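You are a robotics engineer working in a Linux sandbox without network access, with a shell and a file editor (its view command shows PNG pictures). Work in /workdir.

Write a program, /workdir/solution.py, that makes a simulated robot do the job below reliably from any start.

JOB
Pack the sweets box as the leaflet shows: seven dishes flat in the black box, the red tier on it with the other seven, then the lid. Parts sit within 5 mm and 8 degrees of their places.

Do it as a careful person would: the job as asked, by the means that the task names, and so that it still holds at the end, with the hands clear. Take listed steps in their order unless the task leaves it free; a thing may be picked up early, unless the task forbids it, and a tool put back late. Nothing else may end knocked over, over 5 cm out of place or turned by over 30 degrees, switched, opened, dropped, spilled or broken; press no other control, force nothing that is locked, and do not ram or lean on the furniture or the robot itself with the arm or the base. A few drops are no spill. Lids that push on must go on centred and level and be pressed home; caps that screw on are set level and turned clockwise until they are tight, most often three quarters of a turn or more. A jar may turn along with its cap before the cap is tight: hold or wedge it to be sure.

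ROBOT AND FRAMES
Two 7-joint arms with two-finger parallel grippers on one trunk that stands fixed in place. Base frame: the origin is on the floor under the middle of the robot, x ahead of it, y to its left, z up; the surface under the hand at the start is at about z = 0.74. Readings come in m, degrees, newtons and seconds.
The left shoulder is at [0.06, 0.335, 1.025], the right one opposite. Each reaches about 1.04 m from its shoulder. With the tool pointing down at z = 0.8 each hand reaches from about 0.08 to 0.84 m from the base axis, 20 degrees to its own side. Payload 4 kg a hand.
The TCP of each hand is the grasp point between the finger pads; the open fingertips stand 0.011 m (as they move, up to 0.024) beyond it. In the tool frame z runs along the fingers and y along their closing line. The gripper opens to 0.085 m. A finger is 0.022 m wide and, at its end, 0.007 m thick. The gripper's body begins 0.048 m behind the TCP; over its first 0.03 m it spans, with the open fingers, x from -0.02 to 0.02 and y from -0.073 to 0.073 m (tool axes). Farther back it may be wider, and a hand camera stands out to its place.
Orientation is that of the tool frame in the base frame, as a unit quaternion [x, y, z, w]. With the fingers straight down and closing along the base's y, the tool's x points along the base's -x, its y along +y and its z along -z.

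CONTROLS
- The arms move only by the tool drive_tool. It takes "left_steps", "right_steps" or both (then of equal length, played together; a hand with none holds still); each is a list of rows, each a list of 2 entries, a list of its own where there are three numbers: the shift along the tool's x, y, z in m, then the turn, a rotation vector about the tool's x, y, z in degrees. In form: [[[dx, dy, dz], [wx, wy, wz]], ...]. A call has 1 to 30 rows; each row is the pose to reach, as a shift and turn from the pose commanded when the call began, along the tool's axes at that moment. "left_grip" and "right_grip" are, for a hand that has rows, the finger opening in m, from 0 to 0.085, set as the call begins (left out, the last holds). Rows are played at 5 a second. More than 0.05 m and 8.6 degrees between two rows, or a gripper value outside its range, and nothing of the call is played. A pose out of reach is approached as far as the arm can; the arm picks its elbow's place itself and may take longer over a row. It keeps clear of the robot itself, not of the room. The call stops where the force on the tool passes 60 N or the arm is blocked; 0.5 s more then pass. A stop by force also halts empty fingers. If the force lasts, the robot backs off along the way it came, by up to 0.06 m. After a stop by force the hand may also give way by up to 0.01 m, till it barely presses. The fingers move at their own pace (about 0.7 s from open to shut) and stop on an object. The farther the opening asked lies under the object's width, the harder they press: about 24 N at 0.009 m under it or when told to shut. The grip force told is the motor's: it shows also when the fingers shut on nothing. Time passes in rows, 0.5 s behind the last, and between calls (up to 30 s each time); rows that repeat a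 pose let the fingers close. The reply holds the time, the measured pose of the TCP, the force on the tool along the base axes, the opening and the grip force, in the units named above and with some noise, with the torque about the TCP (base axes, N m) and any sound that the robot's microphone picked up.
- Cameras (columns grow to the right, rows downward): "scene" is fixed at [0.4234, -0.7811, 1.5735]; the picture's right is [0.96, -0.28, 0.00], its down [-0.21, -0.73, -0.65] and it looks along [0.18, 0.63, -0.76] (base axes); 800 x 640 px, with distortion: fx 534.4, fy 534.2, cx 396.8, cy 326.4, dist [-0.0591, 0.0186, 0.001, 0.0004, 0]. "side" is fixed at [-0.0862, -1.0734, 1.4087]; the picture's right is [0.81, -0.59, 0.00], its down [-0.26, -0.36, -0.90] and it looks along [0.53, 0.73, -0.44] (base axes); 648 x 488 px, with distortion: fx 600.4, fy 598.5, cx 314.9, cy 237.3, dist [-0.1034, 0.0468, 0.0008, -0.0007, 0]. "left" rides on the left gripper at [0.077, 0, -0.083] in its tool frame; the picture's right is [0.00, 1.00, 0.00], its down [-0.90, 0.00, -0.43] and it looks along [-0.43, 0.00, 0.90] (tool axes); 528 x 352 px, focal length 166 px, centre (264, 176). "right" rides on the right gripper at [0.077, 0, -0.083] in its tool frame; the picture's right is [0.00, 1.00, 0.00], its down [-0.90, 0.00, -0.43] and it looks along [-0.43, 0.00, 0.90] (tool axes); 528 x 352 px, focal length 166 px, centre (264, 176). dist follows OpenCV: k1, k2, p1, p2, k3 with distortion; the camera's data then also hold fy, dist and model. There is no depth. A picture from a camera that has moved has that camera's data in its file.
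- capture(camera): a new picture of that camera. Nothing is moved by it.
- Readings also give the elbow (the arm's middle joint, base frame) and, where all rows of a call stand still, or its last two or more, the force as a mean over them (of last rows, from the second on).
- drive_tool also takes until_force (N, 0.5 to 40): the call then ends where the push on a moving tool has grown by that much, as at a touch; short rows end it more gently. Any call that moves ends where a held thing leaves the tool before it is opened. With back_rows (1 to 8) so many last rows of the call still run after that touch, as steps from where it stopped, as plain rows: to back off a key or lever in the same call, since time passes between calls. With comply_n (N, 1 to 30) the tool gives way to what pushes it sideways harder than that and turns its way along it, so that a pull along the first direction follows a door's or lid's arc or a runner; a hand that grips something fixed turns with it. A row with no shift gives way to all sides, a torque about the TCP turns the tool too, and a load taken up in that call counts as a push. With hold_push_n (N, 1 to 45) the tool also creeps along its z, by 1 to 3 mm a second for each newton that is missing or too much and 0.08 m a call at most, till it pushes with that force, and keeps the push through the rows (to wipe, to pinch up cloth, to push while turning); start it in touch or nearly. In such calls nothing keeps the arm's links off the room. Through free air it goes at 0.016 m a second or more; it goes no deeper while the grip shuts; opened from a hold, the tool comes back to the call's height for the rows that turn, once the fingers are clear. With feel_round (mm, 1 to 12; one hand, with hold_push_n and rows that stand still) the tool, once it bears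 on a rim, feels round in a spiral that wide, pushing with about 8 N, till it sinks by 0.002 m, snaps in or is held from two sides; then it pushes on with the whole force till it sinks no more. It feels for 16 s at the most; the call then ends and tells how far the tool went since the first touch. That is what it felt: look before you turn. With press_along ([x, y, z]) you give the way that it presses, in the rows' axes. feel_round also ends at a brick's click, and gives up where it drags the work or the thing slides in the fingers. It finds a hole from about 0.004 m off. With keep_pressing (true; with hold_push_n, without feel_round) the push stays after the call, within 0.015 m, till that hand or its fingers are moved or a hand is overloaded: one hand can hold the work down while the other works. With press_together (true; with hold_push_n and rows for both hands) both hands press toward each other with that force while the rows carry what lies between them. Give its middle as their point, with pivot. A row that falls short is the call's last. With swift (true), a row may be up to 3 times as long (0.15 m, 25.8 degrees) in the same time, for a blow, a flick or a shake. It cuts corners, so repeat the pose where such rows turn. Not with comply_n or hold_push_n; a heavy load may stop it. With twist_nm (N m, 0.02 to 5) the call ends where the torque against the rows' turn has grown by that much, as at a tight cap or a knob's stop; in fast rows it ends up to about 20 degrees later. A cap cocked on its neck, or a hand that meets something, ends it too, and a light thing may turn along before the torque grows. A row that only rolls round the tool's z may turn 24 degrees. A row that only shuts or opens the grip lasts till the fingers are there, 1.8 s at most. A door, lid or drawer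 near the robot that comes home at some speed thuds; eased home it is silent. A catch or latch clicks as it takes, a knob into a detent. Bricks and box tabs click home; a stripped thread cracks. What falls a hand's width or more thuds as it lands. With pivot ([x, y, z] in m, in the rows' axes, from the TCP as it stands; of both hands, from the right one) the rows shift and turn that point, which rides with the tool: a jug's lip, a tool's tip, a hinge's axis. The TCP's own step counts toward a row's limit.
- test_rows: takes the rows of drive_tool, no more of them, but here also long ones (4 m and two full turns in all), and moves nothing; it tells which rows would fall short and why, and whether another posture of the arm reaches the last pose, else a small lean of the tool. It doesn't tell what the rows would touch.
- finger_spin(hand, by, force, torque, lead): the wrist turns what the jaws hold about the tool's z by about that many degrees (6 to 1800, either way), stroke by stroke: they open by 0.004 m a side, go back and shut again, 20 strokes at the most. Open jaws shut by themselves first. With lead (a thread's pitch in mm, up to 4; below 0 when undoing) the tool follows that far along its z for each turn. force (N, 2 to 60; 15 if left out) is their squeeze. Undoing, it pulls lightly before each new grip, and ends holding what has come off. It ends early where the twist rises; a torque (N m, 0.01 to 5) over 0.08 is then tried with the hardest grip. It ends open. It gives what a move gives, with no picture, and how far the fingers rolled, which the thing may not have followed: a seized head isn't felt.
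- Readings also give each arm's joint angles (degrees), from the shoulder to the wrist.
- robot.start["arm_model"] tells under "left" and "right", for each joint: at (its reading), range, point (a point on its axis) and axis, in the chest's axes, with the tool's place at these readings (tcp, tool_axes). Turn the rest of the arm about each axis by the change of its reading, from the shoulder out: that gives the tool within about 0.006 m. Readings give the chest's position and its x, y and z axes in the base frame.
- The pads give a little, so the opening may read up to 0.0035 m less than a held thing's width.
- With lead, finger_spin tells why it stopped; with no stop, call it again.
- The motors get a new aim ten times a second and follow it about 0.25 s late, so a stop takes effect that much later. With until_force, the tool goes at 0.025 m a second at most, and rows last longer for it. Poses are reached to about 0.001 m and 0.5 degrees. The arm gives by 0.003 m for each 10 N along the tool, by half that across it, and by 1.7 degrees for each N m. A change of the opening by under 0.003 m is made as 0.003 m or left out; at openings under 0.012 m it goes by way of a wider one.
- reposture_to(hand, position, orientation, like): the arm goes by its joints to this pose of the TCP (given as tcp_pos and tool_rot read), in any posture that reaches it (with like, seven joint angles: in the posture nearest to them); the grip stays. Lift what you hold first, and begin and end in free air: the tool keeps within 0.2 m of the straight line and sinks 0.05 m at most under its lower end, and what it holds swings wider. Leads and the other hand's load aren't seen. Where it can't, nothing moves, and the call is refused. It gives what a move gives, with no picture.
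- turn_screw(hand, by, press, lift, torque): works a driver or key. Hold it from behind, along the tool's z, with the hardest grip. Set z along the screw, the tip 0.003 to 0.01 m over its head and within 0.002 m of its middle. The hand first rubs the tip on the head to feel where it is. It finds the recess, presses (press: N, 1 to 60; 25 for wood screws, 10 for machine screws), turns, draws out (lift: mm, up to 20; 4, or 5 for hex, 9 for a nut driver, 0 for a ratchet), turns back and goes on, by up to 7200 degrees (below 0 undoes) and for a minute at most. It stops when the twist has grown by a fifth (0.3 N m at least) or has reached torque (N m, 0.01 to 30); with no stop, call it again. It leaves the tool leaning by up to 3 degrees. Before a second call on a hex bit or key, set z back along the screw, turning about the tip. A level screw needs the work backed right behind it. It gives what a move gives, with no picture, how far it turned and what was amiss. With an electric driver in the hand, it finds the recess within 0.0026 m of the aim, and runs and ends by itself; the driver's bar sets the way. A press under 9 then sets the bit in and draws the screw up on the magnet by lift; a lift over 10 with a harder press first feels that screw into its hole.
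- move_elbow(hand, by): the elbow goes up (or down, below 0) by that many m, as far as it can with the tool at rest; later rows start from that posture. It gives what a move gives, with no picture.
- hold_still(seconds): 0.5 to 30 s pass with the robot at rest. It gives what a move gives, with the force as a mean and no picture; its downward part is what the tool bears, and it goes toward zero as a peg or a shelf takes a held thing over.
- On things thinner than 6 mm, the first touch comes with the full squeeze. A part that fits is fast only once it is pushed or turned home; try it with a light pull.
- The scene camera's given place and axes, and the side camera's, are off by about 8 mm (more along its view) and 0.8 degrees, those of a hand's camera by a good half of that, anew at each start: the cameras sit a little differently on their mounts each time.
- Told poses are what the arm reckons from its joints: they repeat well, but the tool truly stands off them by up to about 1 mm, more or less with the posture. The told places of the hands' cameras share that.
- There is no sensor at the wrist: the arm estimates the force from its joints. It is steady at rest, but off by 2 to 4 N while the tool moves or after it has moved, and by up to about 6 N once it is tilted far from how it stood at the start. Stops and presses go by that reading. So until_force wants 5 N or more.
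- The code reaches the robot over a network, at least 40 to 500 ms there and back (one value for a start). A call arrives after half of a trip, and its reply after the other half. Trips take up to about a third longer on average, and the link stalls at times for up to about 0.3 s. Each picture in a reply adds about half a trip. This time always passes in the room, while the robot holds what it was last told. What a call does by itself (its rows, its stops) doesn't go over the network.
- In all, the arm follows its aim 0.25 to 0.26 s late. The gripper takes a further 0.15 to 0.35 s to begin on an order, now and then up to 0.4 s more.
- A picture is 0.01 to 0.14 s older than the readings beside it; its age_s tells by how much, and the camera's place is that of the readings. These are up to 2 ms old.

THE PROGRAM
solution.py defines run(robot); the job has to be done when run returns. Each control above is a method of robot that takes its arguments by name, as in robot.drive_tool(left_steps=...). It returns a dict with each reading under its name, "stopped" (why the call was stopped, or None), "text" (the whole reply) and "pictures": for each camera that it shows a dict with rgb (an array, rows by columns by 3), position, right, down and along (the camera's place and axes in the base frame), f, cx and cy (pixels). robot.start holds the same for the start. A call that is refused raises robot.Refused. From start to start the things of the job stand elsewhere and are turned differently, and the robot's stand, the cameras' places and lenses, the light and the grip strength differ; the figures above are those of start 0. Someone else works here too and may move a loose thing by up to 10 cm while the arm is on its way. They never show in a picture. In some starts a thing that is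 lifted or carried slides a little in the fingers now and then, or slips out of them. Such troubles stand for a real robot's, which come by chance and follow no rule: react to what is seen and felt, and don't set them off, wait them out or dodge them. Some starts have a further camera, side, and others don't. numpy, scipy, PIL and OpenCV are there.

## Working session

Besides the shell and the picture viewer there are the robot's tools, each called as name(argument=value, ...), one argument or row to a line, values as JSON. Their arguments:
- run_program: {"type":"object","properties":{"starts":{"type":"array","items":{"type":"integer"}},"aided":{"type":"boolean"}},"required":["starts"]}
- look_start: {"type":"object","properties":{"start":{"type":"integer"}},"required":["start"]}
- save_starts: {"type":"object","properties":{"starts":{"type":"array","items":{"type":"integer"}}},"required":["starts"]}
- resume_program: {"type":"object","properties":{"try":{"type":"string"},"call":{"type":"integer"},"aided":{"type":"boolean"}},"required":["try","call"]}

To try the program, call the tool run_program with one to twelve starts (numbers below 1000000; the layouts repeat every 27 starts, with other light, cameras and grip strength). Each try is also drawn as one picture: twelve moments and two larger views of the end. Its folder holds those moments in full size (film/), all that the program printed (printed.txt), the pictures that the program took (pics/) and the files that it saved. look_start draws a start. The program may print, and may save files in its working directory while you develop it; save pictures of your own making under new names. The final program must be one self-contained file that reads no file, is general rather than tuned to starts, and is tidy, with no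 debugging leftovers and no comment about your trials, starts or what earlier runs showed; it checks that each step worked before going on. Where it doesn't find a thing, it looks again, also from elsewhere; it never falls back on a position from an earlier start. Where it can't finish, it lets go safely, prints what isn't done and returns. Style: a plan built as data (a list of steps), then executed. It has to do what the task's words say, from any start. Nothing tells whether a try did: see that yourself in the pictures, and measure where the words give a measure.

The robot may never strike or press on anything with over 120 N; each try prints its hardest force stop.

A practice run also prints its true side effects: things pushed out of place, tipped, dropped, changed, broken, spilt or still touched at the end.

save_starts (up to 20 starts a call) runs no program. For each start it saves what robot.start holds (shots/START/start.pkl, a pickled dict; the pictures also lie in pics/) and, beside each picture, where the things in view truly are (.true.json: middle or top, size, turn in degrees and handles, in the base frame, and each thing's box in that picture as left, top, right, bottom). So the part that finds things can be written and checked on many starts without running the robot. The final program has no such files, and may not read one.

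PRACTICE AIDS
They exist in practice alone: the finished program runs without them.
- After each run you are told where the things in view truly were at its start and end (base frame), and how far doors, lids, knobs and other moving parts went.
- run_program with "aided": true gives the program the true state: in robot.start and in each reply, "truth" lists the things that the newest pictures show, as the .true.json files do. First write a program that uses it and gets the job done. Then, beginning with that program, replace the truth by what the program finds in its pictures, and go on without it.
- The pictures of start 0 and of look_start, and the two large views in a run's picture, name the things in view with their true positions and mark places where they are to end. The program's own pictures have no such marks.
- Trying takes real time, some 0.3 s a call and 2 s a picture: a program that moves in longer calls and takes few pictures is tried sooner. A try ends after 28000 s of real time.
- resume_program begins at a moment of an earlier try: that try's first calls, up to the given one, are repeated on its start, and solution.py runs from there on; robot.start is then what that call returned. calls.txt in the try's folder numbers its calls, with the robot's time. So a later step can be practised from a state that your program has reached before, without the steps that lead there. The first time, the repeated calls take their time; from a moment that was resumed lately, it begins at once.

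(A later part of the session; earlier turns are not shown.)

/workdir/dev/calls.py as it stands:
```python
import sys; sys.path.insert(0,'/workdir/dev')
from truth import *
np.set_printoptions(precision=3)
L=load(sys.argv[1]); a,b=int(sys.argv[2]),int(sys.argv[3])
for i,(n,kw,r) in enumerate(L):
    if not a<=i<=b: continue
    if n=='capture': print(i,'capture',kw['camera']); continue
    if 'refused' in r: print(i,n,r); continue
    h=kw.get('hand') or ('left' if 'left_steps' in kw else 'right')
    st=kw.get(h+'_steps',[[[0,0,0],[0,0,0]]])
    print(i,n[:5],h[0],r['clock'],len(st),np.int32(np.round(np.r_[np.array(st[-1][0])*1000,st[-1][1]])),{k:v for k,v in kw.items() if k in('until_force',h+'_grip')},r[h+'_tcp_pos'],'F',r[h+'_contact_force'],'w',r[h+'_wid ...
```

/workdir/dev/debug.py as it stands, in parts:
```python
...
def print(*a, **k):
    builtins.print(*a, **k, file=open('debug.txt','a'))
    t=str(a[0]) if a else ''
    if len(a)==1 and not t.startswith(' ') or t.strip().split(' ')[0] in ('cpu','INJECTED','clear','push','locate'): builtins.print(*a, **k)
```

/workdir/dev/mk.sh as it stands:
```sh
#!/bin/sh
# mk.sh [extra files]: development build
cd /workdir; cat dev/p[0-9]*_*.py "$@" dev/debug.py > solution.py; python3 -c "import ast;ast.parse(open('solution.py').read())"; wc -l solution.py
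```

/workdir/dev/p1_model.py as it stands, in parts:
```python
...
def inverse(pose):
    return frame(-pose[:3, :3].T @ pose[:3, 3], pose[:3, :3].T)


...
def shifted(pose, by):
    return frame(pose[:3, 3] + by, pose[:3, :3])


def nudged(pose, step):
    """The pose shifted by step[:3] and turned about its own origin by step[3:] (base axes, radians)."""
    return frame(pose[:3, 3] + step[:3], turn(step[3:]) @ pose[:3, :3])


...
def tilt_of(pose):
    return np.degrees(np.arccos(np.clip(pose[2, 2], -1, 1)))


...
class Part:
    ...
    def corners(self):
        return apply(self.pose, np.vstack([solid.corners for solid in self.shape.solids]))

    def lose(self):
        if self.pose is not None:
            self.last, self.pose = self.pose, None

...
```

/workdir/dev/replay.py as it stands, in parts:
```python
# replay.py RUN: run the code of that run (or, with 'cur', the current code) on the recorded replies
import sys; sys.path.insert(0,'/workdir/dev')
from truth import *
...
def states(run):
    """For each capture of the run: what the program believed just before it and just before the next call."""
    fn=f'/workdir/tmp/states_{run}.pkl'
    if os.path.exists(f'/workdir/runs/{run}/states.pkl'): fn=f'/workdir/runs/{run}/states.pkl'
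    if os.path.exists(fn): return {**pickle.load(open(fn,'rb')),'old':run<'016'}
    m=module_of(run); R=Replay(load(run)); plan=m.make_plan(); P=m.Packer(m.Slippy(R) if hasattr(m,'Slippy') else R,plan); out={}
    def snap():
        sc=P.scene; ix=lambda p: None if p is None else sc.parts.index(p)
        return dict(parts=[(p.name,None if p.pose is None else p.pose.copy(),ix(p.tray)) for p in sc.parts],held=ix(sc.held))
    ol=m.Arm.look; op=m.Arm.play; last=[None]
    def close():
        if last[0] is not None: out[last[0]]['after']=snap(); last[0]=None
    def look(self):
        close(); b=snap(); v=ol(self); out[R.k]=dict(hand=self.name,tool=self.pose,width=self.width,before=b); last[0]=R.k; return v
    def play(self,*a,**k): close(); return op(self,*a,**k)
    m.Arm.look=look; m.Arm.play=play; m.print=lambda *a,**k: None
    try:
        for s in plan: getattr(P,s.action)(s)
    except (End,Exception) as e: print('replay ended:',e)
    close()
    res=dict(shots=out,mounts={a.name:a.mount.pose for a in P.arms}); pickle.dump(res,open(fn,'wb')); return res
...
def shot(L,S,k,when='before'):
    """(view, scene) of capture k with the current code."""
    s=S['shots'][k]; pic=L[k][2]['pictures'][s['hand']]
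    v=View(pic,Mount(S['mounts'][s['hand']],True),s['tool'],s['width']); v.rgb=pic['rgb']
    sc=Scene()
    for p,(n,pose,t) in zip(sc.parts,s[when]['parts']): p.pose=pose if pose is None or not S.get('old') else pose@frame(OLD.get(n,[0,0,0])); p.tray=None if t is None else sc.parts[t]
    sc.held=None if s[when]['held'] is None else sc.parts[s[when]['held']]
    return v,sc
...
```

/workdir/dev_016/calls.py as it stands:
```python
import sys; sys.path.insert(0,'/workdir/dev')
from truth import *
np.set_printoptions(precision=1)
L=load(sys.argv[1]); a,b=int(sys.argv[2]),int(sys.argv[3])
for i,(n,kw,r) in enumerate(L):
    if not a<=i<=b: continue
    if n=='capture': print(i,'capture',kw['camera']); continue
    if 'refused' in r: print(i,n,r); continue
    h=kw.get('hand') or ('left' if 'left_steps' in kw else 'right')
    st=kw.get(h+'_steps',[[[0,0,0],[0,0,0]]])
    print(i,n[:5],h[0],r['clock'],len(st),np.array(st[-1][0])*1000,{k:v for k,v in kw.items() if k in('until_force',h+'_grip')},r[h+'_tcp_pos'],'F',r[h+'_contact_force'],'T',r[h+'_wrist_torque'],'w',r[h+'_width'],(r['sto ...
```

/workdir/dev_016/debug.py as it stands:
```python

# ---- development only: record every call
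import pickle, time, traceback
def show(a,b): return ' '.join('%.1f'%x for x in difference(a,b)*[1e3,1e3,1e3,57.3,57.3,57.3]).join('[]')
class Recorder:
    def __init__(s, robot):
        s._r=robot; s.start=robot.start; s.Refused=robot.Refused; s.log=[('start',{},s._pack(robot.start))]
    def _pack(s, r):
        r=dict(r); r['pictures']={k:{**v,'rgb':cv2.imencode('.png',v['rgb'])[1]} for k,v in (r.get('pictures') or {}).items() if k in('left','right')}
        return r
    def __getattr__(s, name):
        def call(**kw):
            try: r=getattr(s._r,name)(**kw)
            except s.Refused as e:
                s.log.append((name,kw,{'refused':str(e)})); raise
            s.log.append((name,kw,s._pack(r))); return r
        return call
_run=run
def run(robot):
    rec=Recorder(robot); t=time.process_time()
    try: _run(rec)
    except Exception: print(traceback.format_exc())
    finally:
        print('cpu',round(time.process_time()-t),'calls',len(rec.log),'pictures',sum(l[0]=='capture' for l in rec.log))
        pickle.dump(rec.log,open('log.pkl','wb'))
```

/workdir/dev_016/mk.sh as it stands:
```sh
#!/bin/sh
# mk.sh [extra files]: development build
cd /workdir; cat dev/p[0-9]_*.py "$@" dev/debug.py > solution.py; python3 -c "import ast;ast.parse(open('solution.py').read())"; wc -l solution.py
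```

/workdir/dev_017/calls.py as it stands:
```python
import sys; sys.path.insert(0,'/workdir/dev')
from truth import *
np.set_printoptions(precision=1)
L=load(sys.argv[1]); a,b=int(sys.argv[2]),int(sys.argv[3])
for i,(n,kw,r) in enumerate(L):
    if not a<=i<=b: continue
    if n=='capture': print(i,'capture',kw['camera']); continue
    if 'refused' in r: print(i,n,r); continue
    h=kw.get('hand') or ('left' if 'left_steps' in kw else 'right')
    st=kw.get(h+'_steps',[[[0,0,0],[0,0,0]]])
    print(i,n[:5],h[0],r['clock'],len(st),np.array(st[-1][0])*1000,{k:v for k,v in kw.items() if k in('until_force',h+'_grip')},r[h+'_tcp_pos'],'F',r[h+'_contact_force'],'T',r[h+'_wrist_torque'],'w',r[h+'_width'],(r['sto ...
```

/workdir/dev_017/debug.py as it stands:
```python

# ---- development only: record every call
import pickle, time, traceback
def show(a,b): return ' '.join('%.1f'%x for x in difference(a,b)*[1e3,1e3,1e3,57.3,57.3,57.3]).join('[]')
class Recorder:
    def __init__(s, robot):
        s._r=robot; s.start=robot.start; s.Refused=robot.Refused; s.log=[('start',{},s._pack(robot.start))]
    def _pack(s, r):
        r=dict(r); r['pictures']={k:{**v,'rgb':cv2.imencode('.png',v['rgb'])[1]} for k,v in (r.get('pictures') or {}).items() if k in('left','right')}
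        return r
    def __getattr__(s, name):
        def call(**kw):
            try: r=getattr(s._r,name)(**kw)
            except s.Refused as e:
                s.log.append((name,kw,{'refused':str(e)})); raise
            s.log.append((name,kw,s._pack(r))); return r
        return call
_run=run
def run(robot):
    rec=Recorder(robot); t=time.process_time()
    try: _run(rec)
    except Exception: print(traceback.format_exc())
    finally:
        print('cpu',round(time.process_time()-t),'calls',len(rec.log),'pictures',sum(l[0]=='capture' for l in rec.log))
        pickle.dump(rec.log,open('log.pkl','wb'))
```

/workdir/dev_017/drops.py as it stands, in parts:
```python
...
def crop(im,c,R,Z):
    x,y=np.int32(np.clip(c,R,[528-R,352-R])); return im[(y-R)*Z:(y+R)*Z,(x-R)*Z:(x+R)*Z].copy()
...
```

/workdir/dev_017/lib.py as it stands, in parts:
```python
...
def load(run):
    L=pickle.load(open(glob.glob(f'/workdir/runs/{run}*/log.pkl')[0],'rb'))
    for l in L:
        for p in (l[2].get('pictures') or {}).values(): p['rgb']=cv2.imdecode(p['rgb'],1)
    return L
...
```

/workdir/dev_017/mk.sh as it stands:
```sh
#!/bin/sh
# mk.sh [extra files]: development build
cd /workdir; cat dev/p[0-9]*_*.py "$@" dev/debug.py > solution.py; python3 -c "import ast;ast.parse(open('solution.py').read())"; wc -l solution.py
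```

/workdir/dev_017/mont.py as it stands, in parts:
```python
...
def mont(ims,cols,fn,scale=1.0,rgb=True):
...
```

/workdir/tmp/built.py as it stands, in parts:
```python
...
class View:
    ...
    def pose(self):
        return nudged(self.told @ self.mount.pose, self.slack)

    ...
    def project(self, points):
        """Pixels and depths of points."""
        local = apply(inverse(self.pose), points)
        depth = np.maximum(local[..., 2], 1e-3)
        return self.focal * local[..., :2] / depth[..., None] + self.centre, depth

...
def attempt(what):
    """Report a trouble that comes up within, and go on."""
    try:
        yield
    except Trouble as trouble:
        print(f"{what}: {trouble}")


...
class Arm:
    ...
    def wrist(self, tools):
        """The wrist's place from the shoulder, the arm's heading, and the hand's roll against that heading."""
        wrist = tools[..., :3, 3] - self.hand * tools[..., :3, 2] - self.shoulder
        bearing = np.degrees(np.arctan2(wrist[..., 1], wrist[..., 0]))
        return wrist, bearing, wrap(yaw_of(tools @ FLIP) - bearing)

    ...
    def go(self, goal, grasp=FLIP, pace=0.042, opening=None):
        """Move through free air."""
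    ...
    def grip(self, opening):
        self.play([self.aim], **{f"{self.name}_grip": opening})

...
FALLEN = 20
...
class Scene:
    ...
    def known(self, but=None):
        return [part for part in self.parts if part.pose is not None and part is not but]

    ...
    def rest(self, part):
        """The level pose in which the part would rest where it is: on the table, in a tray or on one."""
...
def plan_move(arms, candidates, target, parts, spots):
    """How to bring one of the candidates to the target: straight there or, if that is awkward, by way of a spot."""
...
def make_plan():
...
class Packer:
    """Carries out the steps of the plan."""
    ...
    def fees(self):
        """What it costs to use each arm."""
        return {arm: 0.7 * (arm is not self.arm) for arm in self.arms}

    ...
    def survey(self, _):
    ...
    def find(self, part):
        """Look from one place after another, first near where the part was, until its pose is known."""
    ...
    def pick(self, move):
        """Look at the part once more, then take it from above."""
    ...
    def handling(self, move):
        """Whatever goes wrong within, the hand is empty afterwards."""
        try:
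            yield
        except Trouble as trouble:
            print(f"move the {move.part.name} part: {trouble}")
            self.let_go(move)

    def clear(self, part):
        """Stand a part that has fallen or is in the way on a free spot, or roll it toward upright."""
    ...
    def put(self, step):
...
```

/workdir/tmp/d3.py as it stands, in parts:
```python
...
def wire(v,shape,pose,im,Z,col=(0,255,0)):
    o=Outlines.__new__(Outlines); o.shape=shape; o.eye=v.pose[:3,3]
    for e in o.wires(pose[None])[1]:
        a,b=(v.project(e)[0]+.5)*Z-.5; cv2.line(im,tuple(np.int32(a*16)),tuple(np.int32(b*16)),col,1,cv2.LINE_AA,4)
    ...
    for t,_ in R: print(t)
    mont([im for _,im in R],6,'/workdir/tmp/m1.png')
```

```bash
cd /workdir && cat > dev/x_rescue.py <<'EOF'


def run(robot):
    plan=make_plan(); P=Packer(robot,plan); sc=P.scene
    P.survey(None)
    rng=np.random.default_rng(int(abs(sc.box.pose[0,3])*1e7))
    def drop(step):
        tray=getattr(sc,step.tray)
        cand=[p for p in sc.known() if p.name==step.kind]; cand=[cand[rng.integers(len(cand))]]
        move=plan_move(P.fees(),cand,sc.rest(tray)@step.place,sc.parts,P.spots)
        arm,part=move.arm,move.part
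        if move.cost==np.inf: return
        with P.handling(move): P.pick(move)
        if not sc.held: return
        share=rng.choice([0,0,rng.uniform(0.1,0.6)])
        goal=shifted(arm.aim,np.r_[share*(move.target-part.pose)[:2,3],0.02])
        for _ in range(20):
            a=rng.uniform(0,6.28); g=nudged(goal@inverse(move.grasp),np.r_[0,0,0,np.radians(rng.uniform(40,60))*np.array([np.cos(a),np.sin(a),0])])@move.grasp
            if np.linalg.norm(arm.wrist(g)[0])<0.72 and g[2,0]>-0.4 and g[2,2]<-0.6 and g[0,2]>-0.35: goal=g; break
        with attempt('tilt'): arm.go(goal)
        part.pose=arm.pose@inverse(move.grasp); part.lose(); sc.held=None
        arm.grip(0.03); arm.grip(0.02); print('DROP %s call %d'%(part.name,len(robot.log)))
        for n in range(7):
            for p in sc.parts: P.find(p)
            fallen=[p for p in sc.parts if tilt_of(p.pose)>=FALLEN]
            if not fallen: break
            P.clear(fallen[0])
        print('RESULT %s %s after %d'%(part.name,'FAILED' if fallen else 'up',n))
        return fallen
    for k in (3,4,5,6,9,10,11,14,16,12,13,16,6):
        with attempt(plan[k]):
            if k==9: P.put(plan[k])
            elif drop(plan[k]): break
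EOF
sed -i "s/'locate','settle','found'/'locate'/" dev/debug.py; sh dev/mk.sh dev/x_rescue.py
```

```text
2125 solution.py
```

run_program(
  starts=[0,7,8,9],
  aided=true,
)

```text
start 0: the program ran to its end; ended at 703 s after 205 calls; force stops 0; side effects: none; picture: runs/020_start0/film.png
truly, at the start (base frame, m): sweets box middle [0.572, -0.074, 0.769], turned -90.0 degrees; upper tier middle [0.823, 0.083, 0.772], turned -87.0 degrees; sweets box lid middle [0.859, -0.14, 0.759], turned -97.0 degrees; red red date dish middle [0.522, 0.374, 0.762], turned 175.0 degrees; red red date dish middle [0.478, 0.2, 0.762], turned 97.0 degrees; green pumpkin seed dish middle [0.656, 0.096, 0.762], turned 12.0 degrees; blue dried plum dish middle [0.527, 0.066, 0.762], turned -1.0 degrees; white lotus seed dish middle [0.602, 0.238, 0.762], turned -30.0 degrees; yellow candied ginger dish middle [0.768, 0.27, 0.762], turned -159.0 degrees; yellow candied ginger dish middle [0.704, 0.361, 0.762], turned 8.0 degrees; teal melon seed dish middle [0.516, -0.28, 0.762], turned -164.0 degrees; teal melon seed dish middle [0.709, -0.462, 0.762], turned 18.0 degrees; purple longan dish middle [0.731, -0.329, 0.762], turned 93.0 degrees; purple longan dish middle [0.621, -0.338, 0.762], turned 30.0 degrees; pink peanut dish middle [0.578, -0.532, 0.762], turned -98.0 degrees; pink peanut dish middle [0.676, -0.222, 0.762], turned 18.0 degrees
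truly, at the end (base frame, m): sweets box middle [0.572, -0.074, 0.769], turned -90.0 degrees; upper tier middle [0.823, 0.083, 0.772], turned -87.0 degrees; sweets box lid middle [0.859, -0.14, 0.759], turned -97.0 degrees; red red date dish middle [0.522, 0.374, 0.762], turned 175.0 degrees; red red date dish middle [0.478, 0.2, 0.762], turned 97.0 degrees; green pumpkin seed dish middle [0.565, -0.037, 0.768], turned 2.0 degrees; blue dried plum dish middle [0.537, 0.081, 0.762], turned 6.0 degrees; white lotus seed dish middle [0.602, 0.238, 0.762], turned -30.0 degrees; yellow candied ginger dish middle [0.733, 0.425, 0.759], turned -117.0 degrees; yellow candied ginger dish middle [0.696, 0.37, 0.762], turned 26.0 degrees; teal melon seed dish middle [0.516, -0.28, 0.762], turned -164.0 degrees; teal melon seed dish middle [0.709, -0.462, 0.762], turned 18.0 degrees; purple longan dish middle [0.731, -0.329, 0.762], turned 93.0 degrees; purple longan dish middle [0.621, -0.338, 0.762], turned 30.0 degrees; pink peanut dish middle [0.578, -0.532, 0.762], turned -98.0 degrees; pink peanut dish middle [0.676, -0.222, 0.762], turned 18.0 degrees
DROP green call 42
RESULT green up after 0
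DROP blue call 61
RESULT blue up after 0
DROP yellow call 80
   locate yellow tilt 88 share 0.77 [0.784 0.397 0.753] call 88
push yellow left roll tilt 90 cost 8.1 [ 53. -86.  16.] [0.28 0.37] call 95
   locate yellow tilt 89 share 0.72 [0.79  0.388 0.753] call 106
push yellow left roll tilt 90 cost 8.2 [ 57. -84.  17.] [0.26 0.39] call 113
   locate yellow tilt 89 share 0.72 [0.796 0.38  0.753] call 124
push yellow left shove tilt 90 cost 13.1 [-47.  40.   0.] [ 0.26 -0.22] call 131
   locate yellow tilt 88 share 0.76 [0.761 0.409 0.754] call 142
push yellow left roll tilt 90 cost 8.3 [ 67. -60.   9.] [0.16 0.44] call 149
   locate yellow tilt 90 share 0.70 [0.77  0.403 0.754] call 160
push yellow left roll tilt 90 cost 5.5 [ 66. -61.  10.] [0.16 0.44] call 167
   locate yellow tilt 90 share 0.71 [0.782 0.394 0.753] call 178
push yellow left roll tilt 90 cost 8.1 [ 58. -84.  17.] [0.26 0.39] call 185
   locate yellow tilt 90 share 0.72 [0.788 0.384 0.754] call 196
push yellow left shove tilt 91 cost 12.7 [-47.  40.   0.] [ 0.26 -0.22] call 203
RESULT yellow FAILED after 6
cpu 156 calls 206 pictures 67

start 7: the program ran to its end; ended at 642 s after 240 calls; force stops 0; side effects: sweets yellow0 is still touched; picture: runs/020_start7/film.png
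truly, at the start (base frame, m): sweets box middle [0.586, -0.049, 0.769], turned -80.0 degrees; upper tier middle [0.851, 0.051, 0.772], turned -96.0 degrees; sweets box lid middle [0.82, -0.187, 0.759], turned -89.0 degrees; red red date dish middle [0.545, 0.473, 0.762], turned 165.0 degrees; red red date dish middle [0.489, 0.274, 0.762], turned 82.0 degrees; green pumpkin seed dish middle [0.665, 0.191, 0.762], turned -5.0 degrees; blue dried plum dish middle [0.527, 0.139, 0.762], turned 8.0 degrees; white lotus seed dish middle [0.827, 0.328, 0.762], turned 21.0 degrees; yellow candied ginger dish middle [0.833, 0.21, 0.762], turned 80.0 degrees; yellow candied ginger dish middle [0.591, 0.35, 0.762], turned 119.0 degrees; teal melon seed dish middle [0.485, -0.548, 0.762], turned -27.0 degrees; teal melon seed dish middle [0.694, -0.528, 0.762], turned -121.0 degrees; purple longan dish middle [0.62, -0.407, 0.762], turned 0.0 degrees; purple longan dish middle [0.49, -0.235, 0.762], turned -8.0 degrees; pink peanut dish middle [0.759, -0.328, 0.762], turned 165.0 degrees; pink peanut dish middle [0.635, -0.227, 0.762], turned 26.0 degrees
truly, at the end (base frame, m): sweets box middle [0.588, -0.049, 0.769], turned -81.0 degrees; upper tier middle [0.851, 0.051, 0.772], turned -96.0 degrees; sweets box lid middle [0.82, -0.187, 0.759], turned -89.0 degrees; red red date dish middle [0.545, 0.473, 0.762], turned 165.0 degrees; red red date dish middle [0.489, 0.274, 0.762], turned 82.0 degrees; green pumpkin seed dish middle [0.681, 0.081, 0.762], turned 73.0 degrees; blue dried plum dish middle [0.524, 0.124, 0.762], turned -8.0 degrees; white lotus seed dish middle [0.826, 0.329, 0.762], turned 21.0 degrees; yellow candied ginger dish middle [0.886, 0.32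, 0.759], turned 52.0 degrees; yellow candied ginger dish middle [0.591, 0.35, 0.762], turned 119.0 degrees; teal melon seed dish middle [0.485, -0.548, 0.762], turned -27.0 degrees; teal melon seed dish middle [0.694, -0.528, 0.762], turned -121.0 degrees; purple longan dish middle [0.62, -0.407, 0.762], turned 0.0 degrees; purple longan dish middle [0.49, -0.235, 0.762], turned -8.0 degrees; pink peanut dish middle [0.759, -0.328, 0.762], turned 165.0 degrees; pink peanut dish middle [0.635, -0.227, 0.762], turned 26.0 degrees
DROP green call 68
   locate green tilt 92 share 0.73 [ 0.603 -0.005  0.774] call 76
clear green right tilt 92 rel 61 call 83
RESULT green up after 1
DROP blue call 107
RESULT blue up after 0
DROP yellow call 129
   locate yellow tilt 89 share 0.72 [0.884 0.276 0.757] call 136
push yellow left roll tilt 94 cost 3.9 [-19.  42.   5.] [ 0.52 -0.17] call 142
   locate yellow tilt 92 share 0.77 [0.881 0.287 0.757] call 152
push yellow left roll tilt 91 cost 4.1 [-35.  81.   9.] [ 0.53 -0.22] call 158
   locate yellow tilt 91 share 0.77 [0.88  0.295 0.755] call 168
push yellow left roll tilt 93 cost 4.1 [-20.  42.   5.] [ 0.53 -0.16] call 174
   locate yellow tilt 92 share 0.77 [0.877 0.305 0.756] call 184
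push yellow left roll tilt 93 cost 7.7 [-44.  80.  11.] [ 0.54 -0.13] call 190
   locate yellow tilt 92 share 0.77 [0.876 0.307 0.755] call 200
push yellow left roll tilt 92 cost 4.4 [-22.  40.   5.] [ 0.54 -0.14] call 206
   locate yellow tilt 93 share 0.76 [0.871 0.32  0.756] call 216
push yellow left roll tilt 90 cost 7.7 [-43.  78.   9.] [ 0.55 -0.18] call 222
   locate yellow tilt 91 share 0.76 [0.87  0.324 0.755] call 232
push yellow left roll tilt 92 cost 7.5 [-22.  40.   5.] [ 0.54 -0.14] call 238
RESULT yellow FAILED after 6
cpu 173 calls 241 pictures 82

start 8: the program ran to its end; ended at 1798 s after 517 calls; force stops 0; side effects: sweets teal0 on the floor; picture: runs/020_start8/film.png
truly, at the start (base frame, m): sweets box middle [0.596, -0.02, 0.769], turned -177.0 degrees; upper tier middle [0.82, 0.091, 0.772], turned -88.0 degrees; sweets box lid middle [0.833, -0.122, 0.759], turned -93.0 degrees; red red date dish middle [0.592, 0.383, 0.762], turned 15.0 degrees; red red date dish middle [0.487, 0.26, 0.762], turned 87.0 degrees; green pumpkin seed dish middle [0.658, 0.146, 0.762], turned 4.0 degrees; blue dried plum dish middle [0.508, 0.141, 0.762], turned -12.0 degrees; white lotus seed dish middle [0.648, 0.259, 0.762], turned 1.0 degrees; yellow candied ginger dish middle [0.57, 0.218, 0.762], turned -6.0 degrees; yellow candied ginger dish middle [0.847, 0.292, 0.762], turned -20.0 degrees; teal melon seed dish middle [0.463, -0.439, 0.762], turned 14.0 degrees; teal melon seed dish middle [0.661, -0.19, 0.762], turned 14.0 degrees; purple longan dish middle [0.674, -0.452, 0.762], turned 176.0 degrees; purple longan dish middle [0.446, -0.202, 0.762], turned 75.0 degrees; pink peanut dish middle [0.767, -0.362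, 0.762], turned 91.0 degrees; pink peanut dish middle [0.546, -0.192, 0.762], turned -93.0 degrees
truly, at the end (base frame, m): sweets box middle [0.595, -0.019, 0.769], turned -177.0 degrees; upper tier middle [0.595, -0.019, 0.824], turned -87.0 degrees; sweets box lid middle [0.833, -0.122, 0.759], turned -93.0 degrees; red red date dish middle [0.592, 0.383, 0.762], turned 15.0 degrees; red red date dish middle [0.487, 0.26, 0.762], turned 87.0 degrees; green pumpkin seed dish middle [0.619, 0.167, 0.762], turned 17.0 degrees; blue dried plum dish middle [0.494, 0.127, 0.762], turned -34.0 degrees; white lotus seed dish middle [0.633, 0.216, 0.79], turned 40.0 degrees; yellow candied ginger dish middle [0.578, 0.239, 0.762], turned -18.0 degrees; yellow candied ginger dish middle [0.739, 0.324, 0.762], turned -126.0 degrees; teal melon seed dish middle [0.135, -0.505, 0.022], turned -109.0 degrees; teal melon seed dish middle [0.657, -0.131, 0.77], turned 92.0 degrees; purple longan dish middle [0.797, -0.249, 0.762], turned -104.0 degrees; purple longan dish middle [0.446, -0.202, 0.762], turned 75.0 degrees; pink peanut dish middle [0.777, -0.362, 0.762], turned 102.0 degrees; pink peanut dish middle [0.462, -0.054, 0.762], turned -91.0 degrees
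ilt 89 rel 70 call 116
RESULT yellow up after 1
DROP white call 138
   locate white tilt 4 share 0.80 [0.632 0.216 0.767] call 147
RESULT white up after 0
DROP purple call 183
   locate purple tilt 91 share 0.81 [ 0.705 -0.391  0.77 ] call 191
push purple right roll tilt 90 cost 0.1 [-53. -59.   0.] [0.28 0.31] call 198
RESULT purple up after 1
DROP teal call 220
   locate teal tilt 6 share 0.53 [ 0.648 -0.205  0.763] call 228
   locate teal tilt 79 share 0.05 [ 0.304 -0.581  0.779] call 237
   locate teal tilt 129 share 0.00 [ 0.847 -0.853  0.791] call 239
   locate teal tilt 75 share 0.33 [ 0.655 -0.194  0.8  ] call 241
   locate teal tilt 13 share 0.64 [ 0.66  -0.182  0.764] call 243
   locate teal tilt 8 share 0.62 [ 0.66  -0.202  0.762] call 252
RESULT teal up after 0
DROP pink call 268
   locate pink tilt 130 share 0.79 [ 0.419 -0.115  0.774] call 277
push pink left shove tilt 128 cost 11.8 [47. 40.  0.] [0. 0.] call 284
   locate pink tilt 131 share 0.77 [ 0.46  -0.093  0.774] call 299
push pink left roll tilt 129 cost 11.8 [-41.  68.  27.] [0.32 0.31] call 306
   locate pink tilt 92 share 0.59 [ 0.457 -0.067  0.763] call 317
clear pink right tilt 90 rel 52 call 324
RESULT pink up after 3
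move the orange part: the fingers do not hold it
DROP purple call 363
   locate purple tilt 143 share 0.79 [ 0.771 -0.274  0.779] call 371
push purple right shove tilt 144 cost 7.5 [-62.   0.   0.] [0.34 0.  ] call 378
   locate purple tilt 144 share 0.87 [ 0.737 -0.274  0.779] call 390
push purple right roll tilt 144 cost 2.0 [66. 32. 29.] [0.21 0.54] call 397
RESULT purple up after 2
DROP teal call 419
   locate teal tilt 92 share 0.81 [ 0.659 -0.153  0.769] call 427
stand the teal part up: the hands cannot get at it
   locate teal tilt 93 share 0.74 [ 0.661 -0.154  0.769] call 441
stand the teal part up: the hands cannot get at it
   locate teal tilt 91 share 0.75 [ 0.661 -0.153  0.768] call 455
stand the teal part up: the hands cannot get at it
   locate teal tilt 92 share 0.74 [ 0.659 -0.154  0.769] call 469
stand the teal part up: the hands cannot get at it
   locate teal tilt 93 share 0.75 [ 0.66  -0.154  0.769] call 483
stand the teal part up: the hands cannot get at it
   locate teal tilt 93 share 0.74 [ 0.66  -0.154  0.77 ] call 497
stand the teal part up: the hands cannot get at it
   locate teal tilt 91 share 0.75 [ 0.66  -0.153  0.768] call 511
stand the teal part up: the hands cannot get at it
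RESULT teal FAILED after 6
cpu 444 calls 518 pictures 164

start 9: the program ran to its end; ended at 628 s after 195 calls; force stops 0; side effects: none; picture: runs/020_start9/film.png
truly, at the start (base frame, m): sweets box middle [0.613, -0.113, 0.769], turned -84.0 degrees; upper tier middle [0.812, 0.025, 0.772], turned -84.0 degrees; sweets box lid middle [0.866, -0.192, 0.759], turned 10.0 degrees; red red date dish middle [0.509, 0.365, 0.762], turned -83.0 degrees; red red date dish middle [0.47, 0.17, 0.762], turned 97.0 degrees; green pumpkin seed dish middle [0.725, 0.306, 0.762], turned 79.0 degrees; blue dried plum dish middle [0.5, 0.034, 0.762], turned -16.0 degrees; white lotus seed dish middle [0.579, 0.213, 0.762], turned 41.0 degrees; yellow candied ginger dish middle [0.619, 0.072, 0.762], turned 165.0 degrees; yellow candied ginger dish middle [0.718, 0.181, 0.762], turned -54.0 degrees; teal melon seed dish middle [0.54, -0.505, 0.762], turned 168.0 degrees; teal melon seed dish middle [0.726, -0.26, 0.762], turned 0.0 degrees; purple longan dish middle [0.865, -0.378, 0.762], turned 153.0 degrees; purple longan dish middle [0.506, -0.304, 0.762], turned 10.0 degrees; pink peanut dish middle [0.699, -0.487, 0.762], turned -82.0 degrees; pink peanut dish middle [0.621, -0.264, 0.762], turned 4.0 degrees
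truly, at the end (base frame, m): sweets box middle [0.613, -0.113, 0.769], turned -84.0 degrees; upper tier middle [0.812, 0.025, 0.772], turned -84.0 degrees; sweets box lid middle [0.866, -0.192, 0.759], turned 10.0 degrees; red red date dish middle [0.509, 0.365, 0.762], turned -83.0 degrees; red red date dish middle [0.47, 0.17, 0.762], turned 97.0 degrees; green pumpkin seed dish middle [0.638, 0.216, 0.762], turned 8.0 degrees; blue dried plum dish middle [0.507, 0.026, 0.762], turned -26.0 degrees; white lotus seed dish middle [0.571, 0.214, 0.762], turned 29.0 degrees; yellow candied ginger dish middle [0.619, 0.072, 0.762], turned 165.0 degrees; yellow candied ginger dish middle [0.776, 0.209, 0.759], turned -23.0 degrees; teal melon seed dish middle [0.54, -0.505, 0.762], turned 168.0 degrees; teal melon seed dish middle [0.726, -0.26, 0.762], turned 0.0 degrees; purple longan dish middle [0.865, -0.378, 0.762], turned 153.0 degrees; purple longan dish middle [0.506, -0.304, 0.762], turned 10.0 degrees; pink peanut dish middle [0.699, -0.487, 0.762], turned -82.0 degrees; pink peanut dish middle [0.621, -0.264, 0.762], turned 4.0 degrees
DROP green call 42
RESULT green up after 0
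DROP blue call 62
RESULT blue up after 0
DROP yellow call 81
   locate yellow tilt 89 share 0.68 [0.819 0.222 0.754] call 90
push yellow left roll tilt 92 cost 7.9 [-35.  97.  19.] [ 0.19 -0.52] call 96
   locate yellow tilt 91 share 0.81 [0.818 0.225 0.753] call 106
push yellow left roll tilt 90 cost 7.6 [-32.  96.  17.] [ 0.19 -0.58] call 112
   locate yellow tilt 91 share 0.81 [0.816 0.228 0.754] call 122
push yellow left roll tilt 86 cost 8.0 [-27.  95.  14.] [ 0.17 -0.59] call 128
   locate yellow tilt 92 share 0.82 [0.815 0.233 0.755] call 138
push yellow left roll tilt 92 cost 8.0 [-28.  98.  18.] [ 0.16 -0.55] call 144
   locate yellow tilt 91 share 0.77 [0.813 0.238 0.754] call 154
push yellow left roll tilt 86 cost 8.0 [-25.  95.  13.] [ 0.15 -0.59] call 160
   locate yellow tilt 90 share 0.78 [0.812 0.244 0.754] call 170
push yellow left shove tilt 91 cost 11.0 [-47. -40.   0.] [0.47 0.4 ] call 176
   locate yellow tilt 90 share 0.81 [0.78  0.219 0.754] call 186
push yellow left roll tilt 89 cost 3.3 [11. 87.  8.] [ 0.34 -0.47] call 193
RESULT yellow FAILED after 6
cpu 160 calls 196 pictures 67
```

```bash
cd /workdir && export OMP_NUM_THREADS=1 && python3 dev/calls.py 020_start0 95 101 | cut -c1-200; python3 dev/calls.py 020_start9 96 102 | cut -c1-200; python3 dev/calls.py 020_start7 142 148 | cut -c1-200; cat > tmp/cv.py <<'EOF'
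# cv.py name RUN:calls ... : close crops round a part (fallen one preferred)
import sys; sys.path.insert(0,'/workdir/dev'); sys.path.insert(0,'/workdir/tmp')
from replay import *
from d3 import wire,crop
ims=[]
for a in sys.argv[1:]:
    name,run,ks=a.split(':'); L=load(run); S=states(run); ks=[min(S['shots'],key=lambda j:abs(j-int(k))) for k in ks.split(',')]
    _,sc=shot(L,S,ks[-1],'after'); p=max([p for p in sc.known() if p.name==name],key=lambda p:tilt_of(p.pose))
    print(a,p.middle,'knob',p.pose[:3,2],'top %.4f low %.4f'%(p.corners()[:,2].max(),p.corners()[:,2].min()),[x for x in L[ks[-1]][2].get('truth') or [] if x['name'].startswith(name) and x.get('tilt',0)>5])
    for k in ks:
        v,_=shot(L,S,k); im=cv2.resize(v.rgb,None,fx=3,fy=3,interpolation=cv2.INTER_CUBIC); wire(v,p.shape,p.pose,im,3,(0,0,255))
        im=crop(im,v.project(p.middle)[0],60,3); cv2.putText(im,'%s %d'%(run[4:],k),(4,16),0,0.55,(0,255,0),2); ims.append(im)
mont(ims,3 if len(ims)<=9 else 6,'/workdir/tmp/m1.png')
EOF
python3 tmp/cv.py yellow:020_start0:90,92,95 yellow:020_start9:92,94,96 yellow:020_start7:138,140,142 teal:020_start8:429,431,434
```

```text
95 drive l 308.2 10 [ 19 -32  50  23 -17 -33] {'left_grip': np.float64(0.0)} [0.7437, 0.4295, 0.8502] F [-1.3, 0.1, 0.1] w 0.0  
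96 drive l 312.0 15 [ 9 25 51  0  0  0] {'until_force': 7} [0.7433, 0.4303, 0.7926] F [-0.4, -0.1, -0.5] w 0.0  
97 drive l 317.2 5 [ 97  -7 -32   0   0   0] {'until_force': 9} [0.7962, 0.3439, 0.8078] F [-2.0, -1.1, 0.2] w 0.0  
98 drive l 319.5 7 [-14 -40 -81   0   0   0] {} [0.7962, 0.345, 0.8998] F [-0.8, -1.2, -1.0] w 0.0  
99 drive l 322.9 13 [-76  19   4 -23   7 -58] {'left_grip': 0.02} [0.7382, 0.3974, 0.8994] F [-1.2, 0.0, -2.0] w 0.0199  
100 capture left
101 drive l 328.2 18 [-15  45  -3   9  -9 -90] {'left_grip': 0.02} [0.7234, 0.352, 0.8993] F [-1.5, 0.7, -1.0] w 0.0199  
96 drive l 299.1 16 [ 43  89  60 -27  19  65] {'left_grip': np.float64(0.0)} [0.8259, 0.1803, 0.8489] F [-1.8, 0.0, 2.5] w 0.0  
97 drive l 302.6 14 [-30   0  45   0   0   0] {'until_force': 7} [0.8259, 0.1801, 0.7946] F [1.6, -0.7, 2.2] w 0.0  
98 drive l 307.8 5 [-75   0 -73   0   0   0] {'until_force': 9} [0.7907, 0.2763, 0.8143] F [2.5, -2.1, 1.1] w 0.0  
99 drive l 309.8 7 [ 47   0 -71   0   0   0] {} [0.7905, 0.2759, 0.8997] F [0.4, -0.1, -0.5] w 0.0  
100 drive l 313.7 16 [ 38  35  26  27 -19 -65] {'left_grip': 0.02} [0.774, 0.221, 0.8995] F [0.6, -0.5, -0.3] w 0.0199  
101 capture left
102 drive l 318.8 18 [-15 -45  -3 -19   0  88] {'left_grip': 0.02} [0.7586, 0.2663, 0.8994] F [-0.2, -1.8, -0.3] w 0.0199  
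142 drive l 396.5 15 [ 24 -25  65  -4  13  69] {'left_grip': np.float64(0.0)} [0.8956, 0.2296, 0.8493] F [0.5, -1.6, -0.9] w 0.0  
143 drive l 400.0 14 [-18  23  45   0   0   0] {'until_force': 7} [0.8964, 0.2301, 0.7952] F [1.4, -1.9, -0.5] w 0.0  
144 drive l 402.6 5 [-41  -2 -21   0   0   0] {'until_force': 9} [0.8775, 0.2719, 0.8012] F [0.7, -2.9, -0.9] w 0.0  
145 drive l 404.8 8 [ 32 -43 -83   0   0   0] {} [0.8777, 0.2722, 0.9002] F [0.5, -3.0, -1.3] w 0.0  
146 drive l 408.5 15 [-12  30 -20   4 -13 -69] {'left_grip': 0.02} [0.8397, 0.2757, 0.8998] F [0.1, -1.6, 1.0] w 0.02  
147 capture left
148 drive l 410.7 4 [  0 -60   0   0   0   0] {'left_grip': 0.02} [0.8395, 0.3356, 0.8999] F [-0.6, -2.8, -1.7] w 0.02  
yellow:020_start0:90,92,95 [0.771 0.404 0.754] knob [-0.881  0.473 -0.004] top 0.7811 low 0.7394 [{'name': 'yellow candied ginger dish', 'centre': [0.763, 0.407, 0.759], 'size': [0.078, 0.039, 0.044], 'yaw': -119.0, 'tilt': 90, 'foot_top_z': [0.74, 0.779]}]
yellow:020_start9:92,94,96 [0.816 0.208 0.754] knob [-0.174 -0.984 -0.043] top 0.7821 low 0.7392 [{'name': 'yellow candied ginger dish', 'centre': [0.814, 0.199, 0.759], 'size': [0.078, 0.039, 0.044], 'yaw': -10.0, 'tilt': 90, 'foot_top_z': [0.74, 0.779]}]
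yellow:020_start7:138,140,142 [0.893 0.265 0.756] knob [ 0.624 -0.779 -0.063] top 0.7840 low 0.7399 [{'name': 'yellow candied ginger dish', 'centre': [0.9, 0.259, 0.759], 'size': [0.078, 0.039, 0.044], 'yaw': 38.0, 'tilt': 90, 'foot_top_z': [0.74, 0.779]}]
teal:020_start8:429,431,434 [ 0.664 -0.19   0.754] knob [-0.  0.  1.] top 0.7835 low 0.7398 [{'name': 'teal melon seed dish', 'centre': [0.657, -0.131, 0.77], 'size': [0.06, 0.084, 0.044], 'yaw': 92.0, 'tilt': 90, 'foot_top_z': [0.74, 0.8]}]
```

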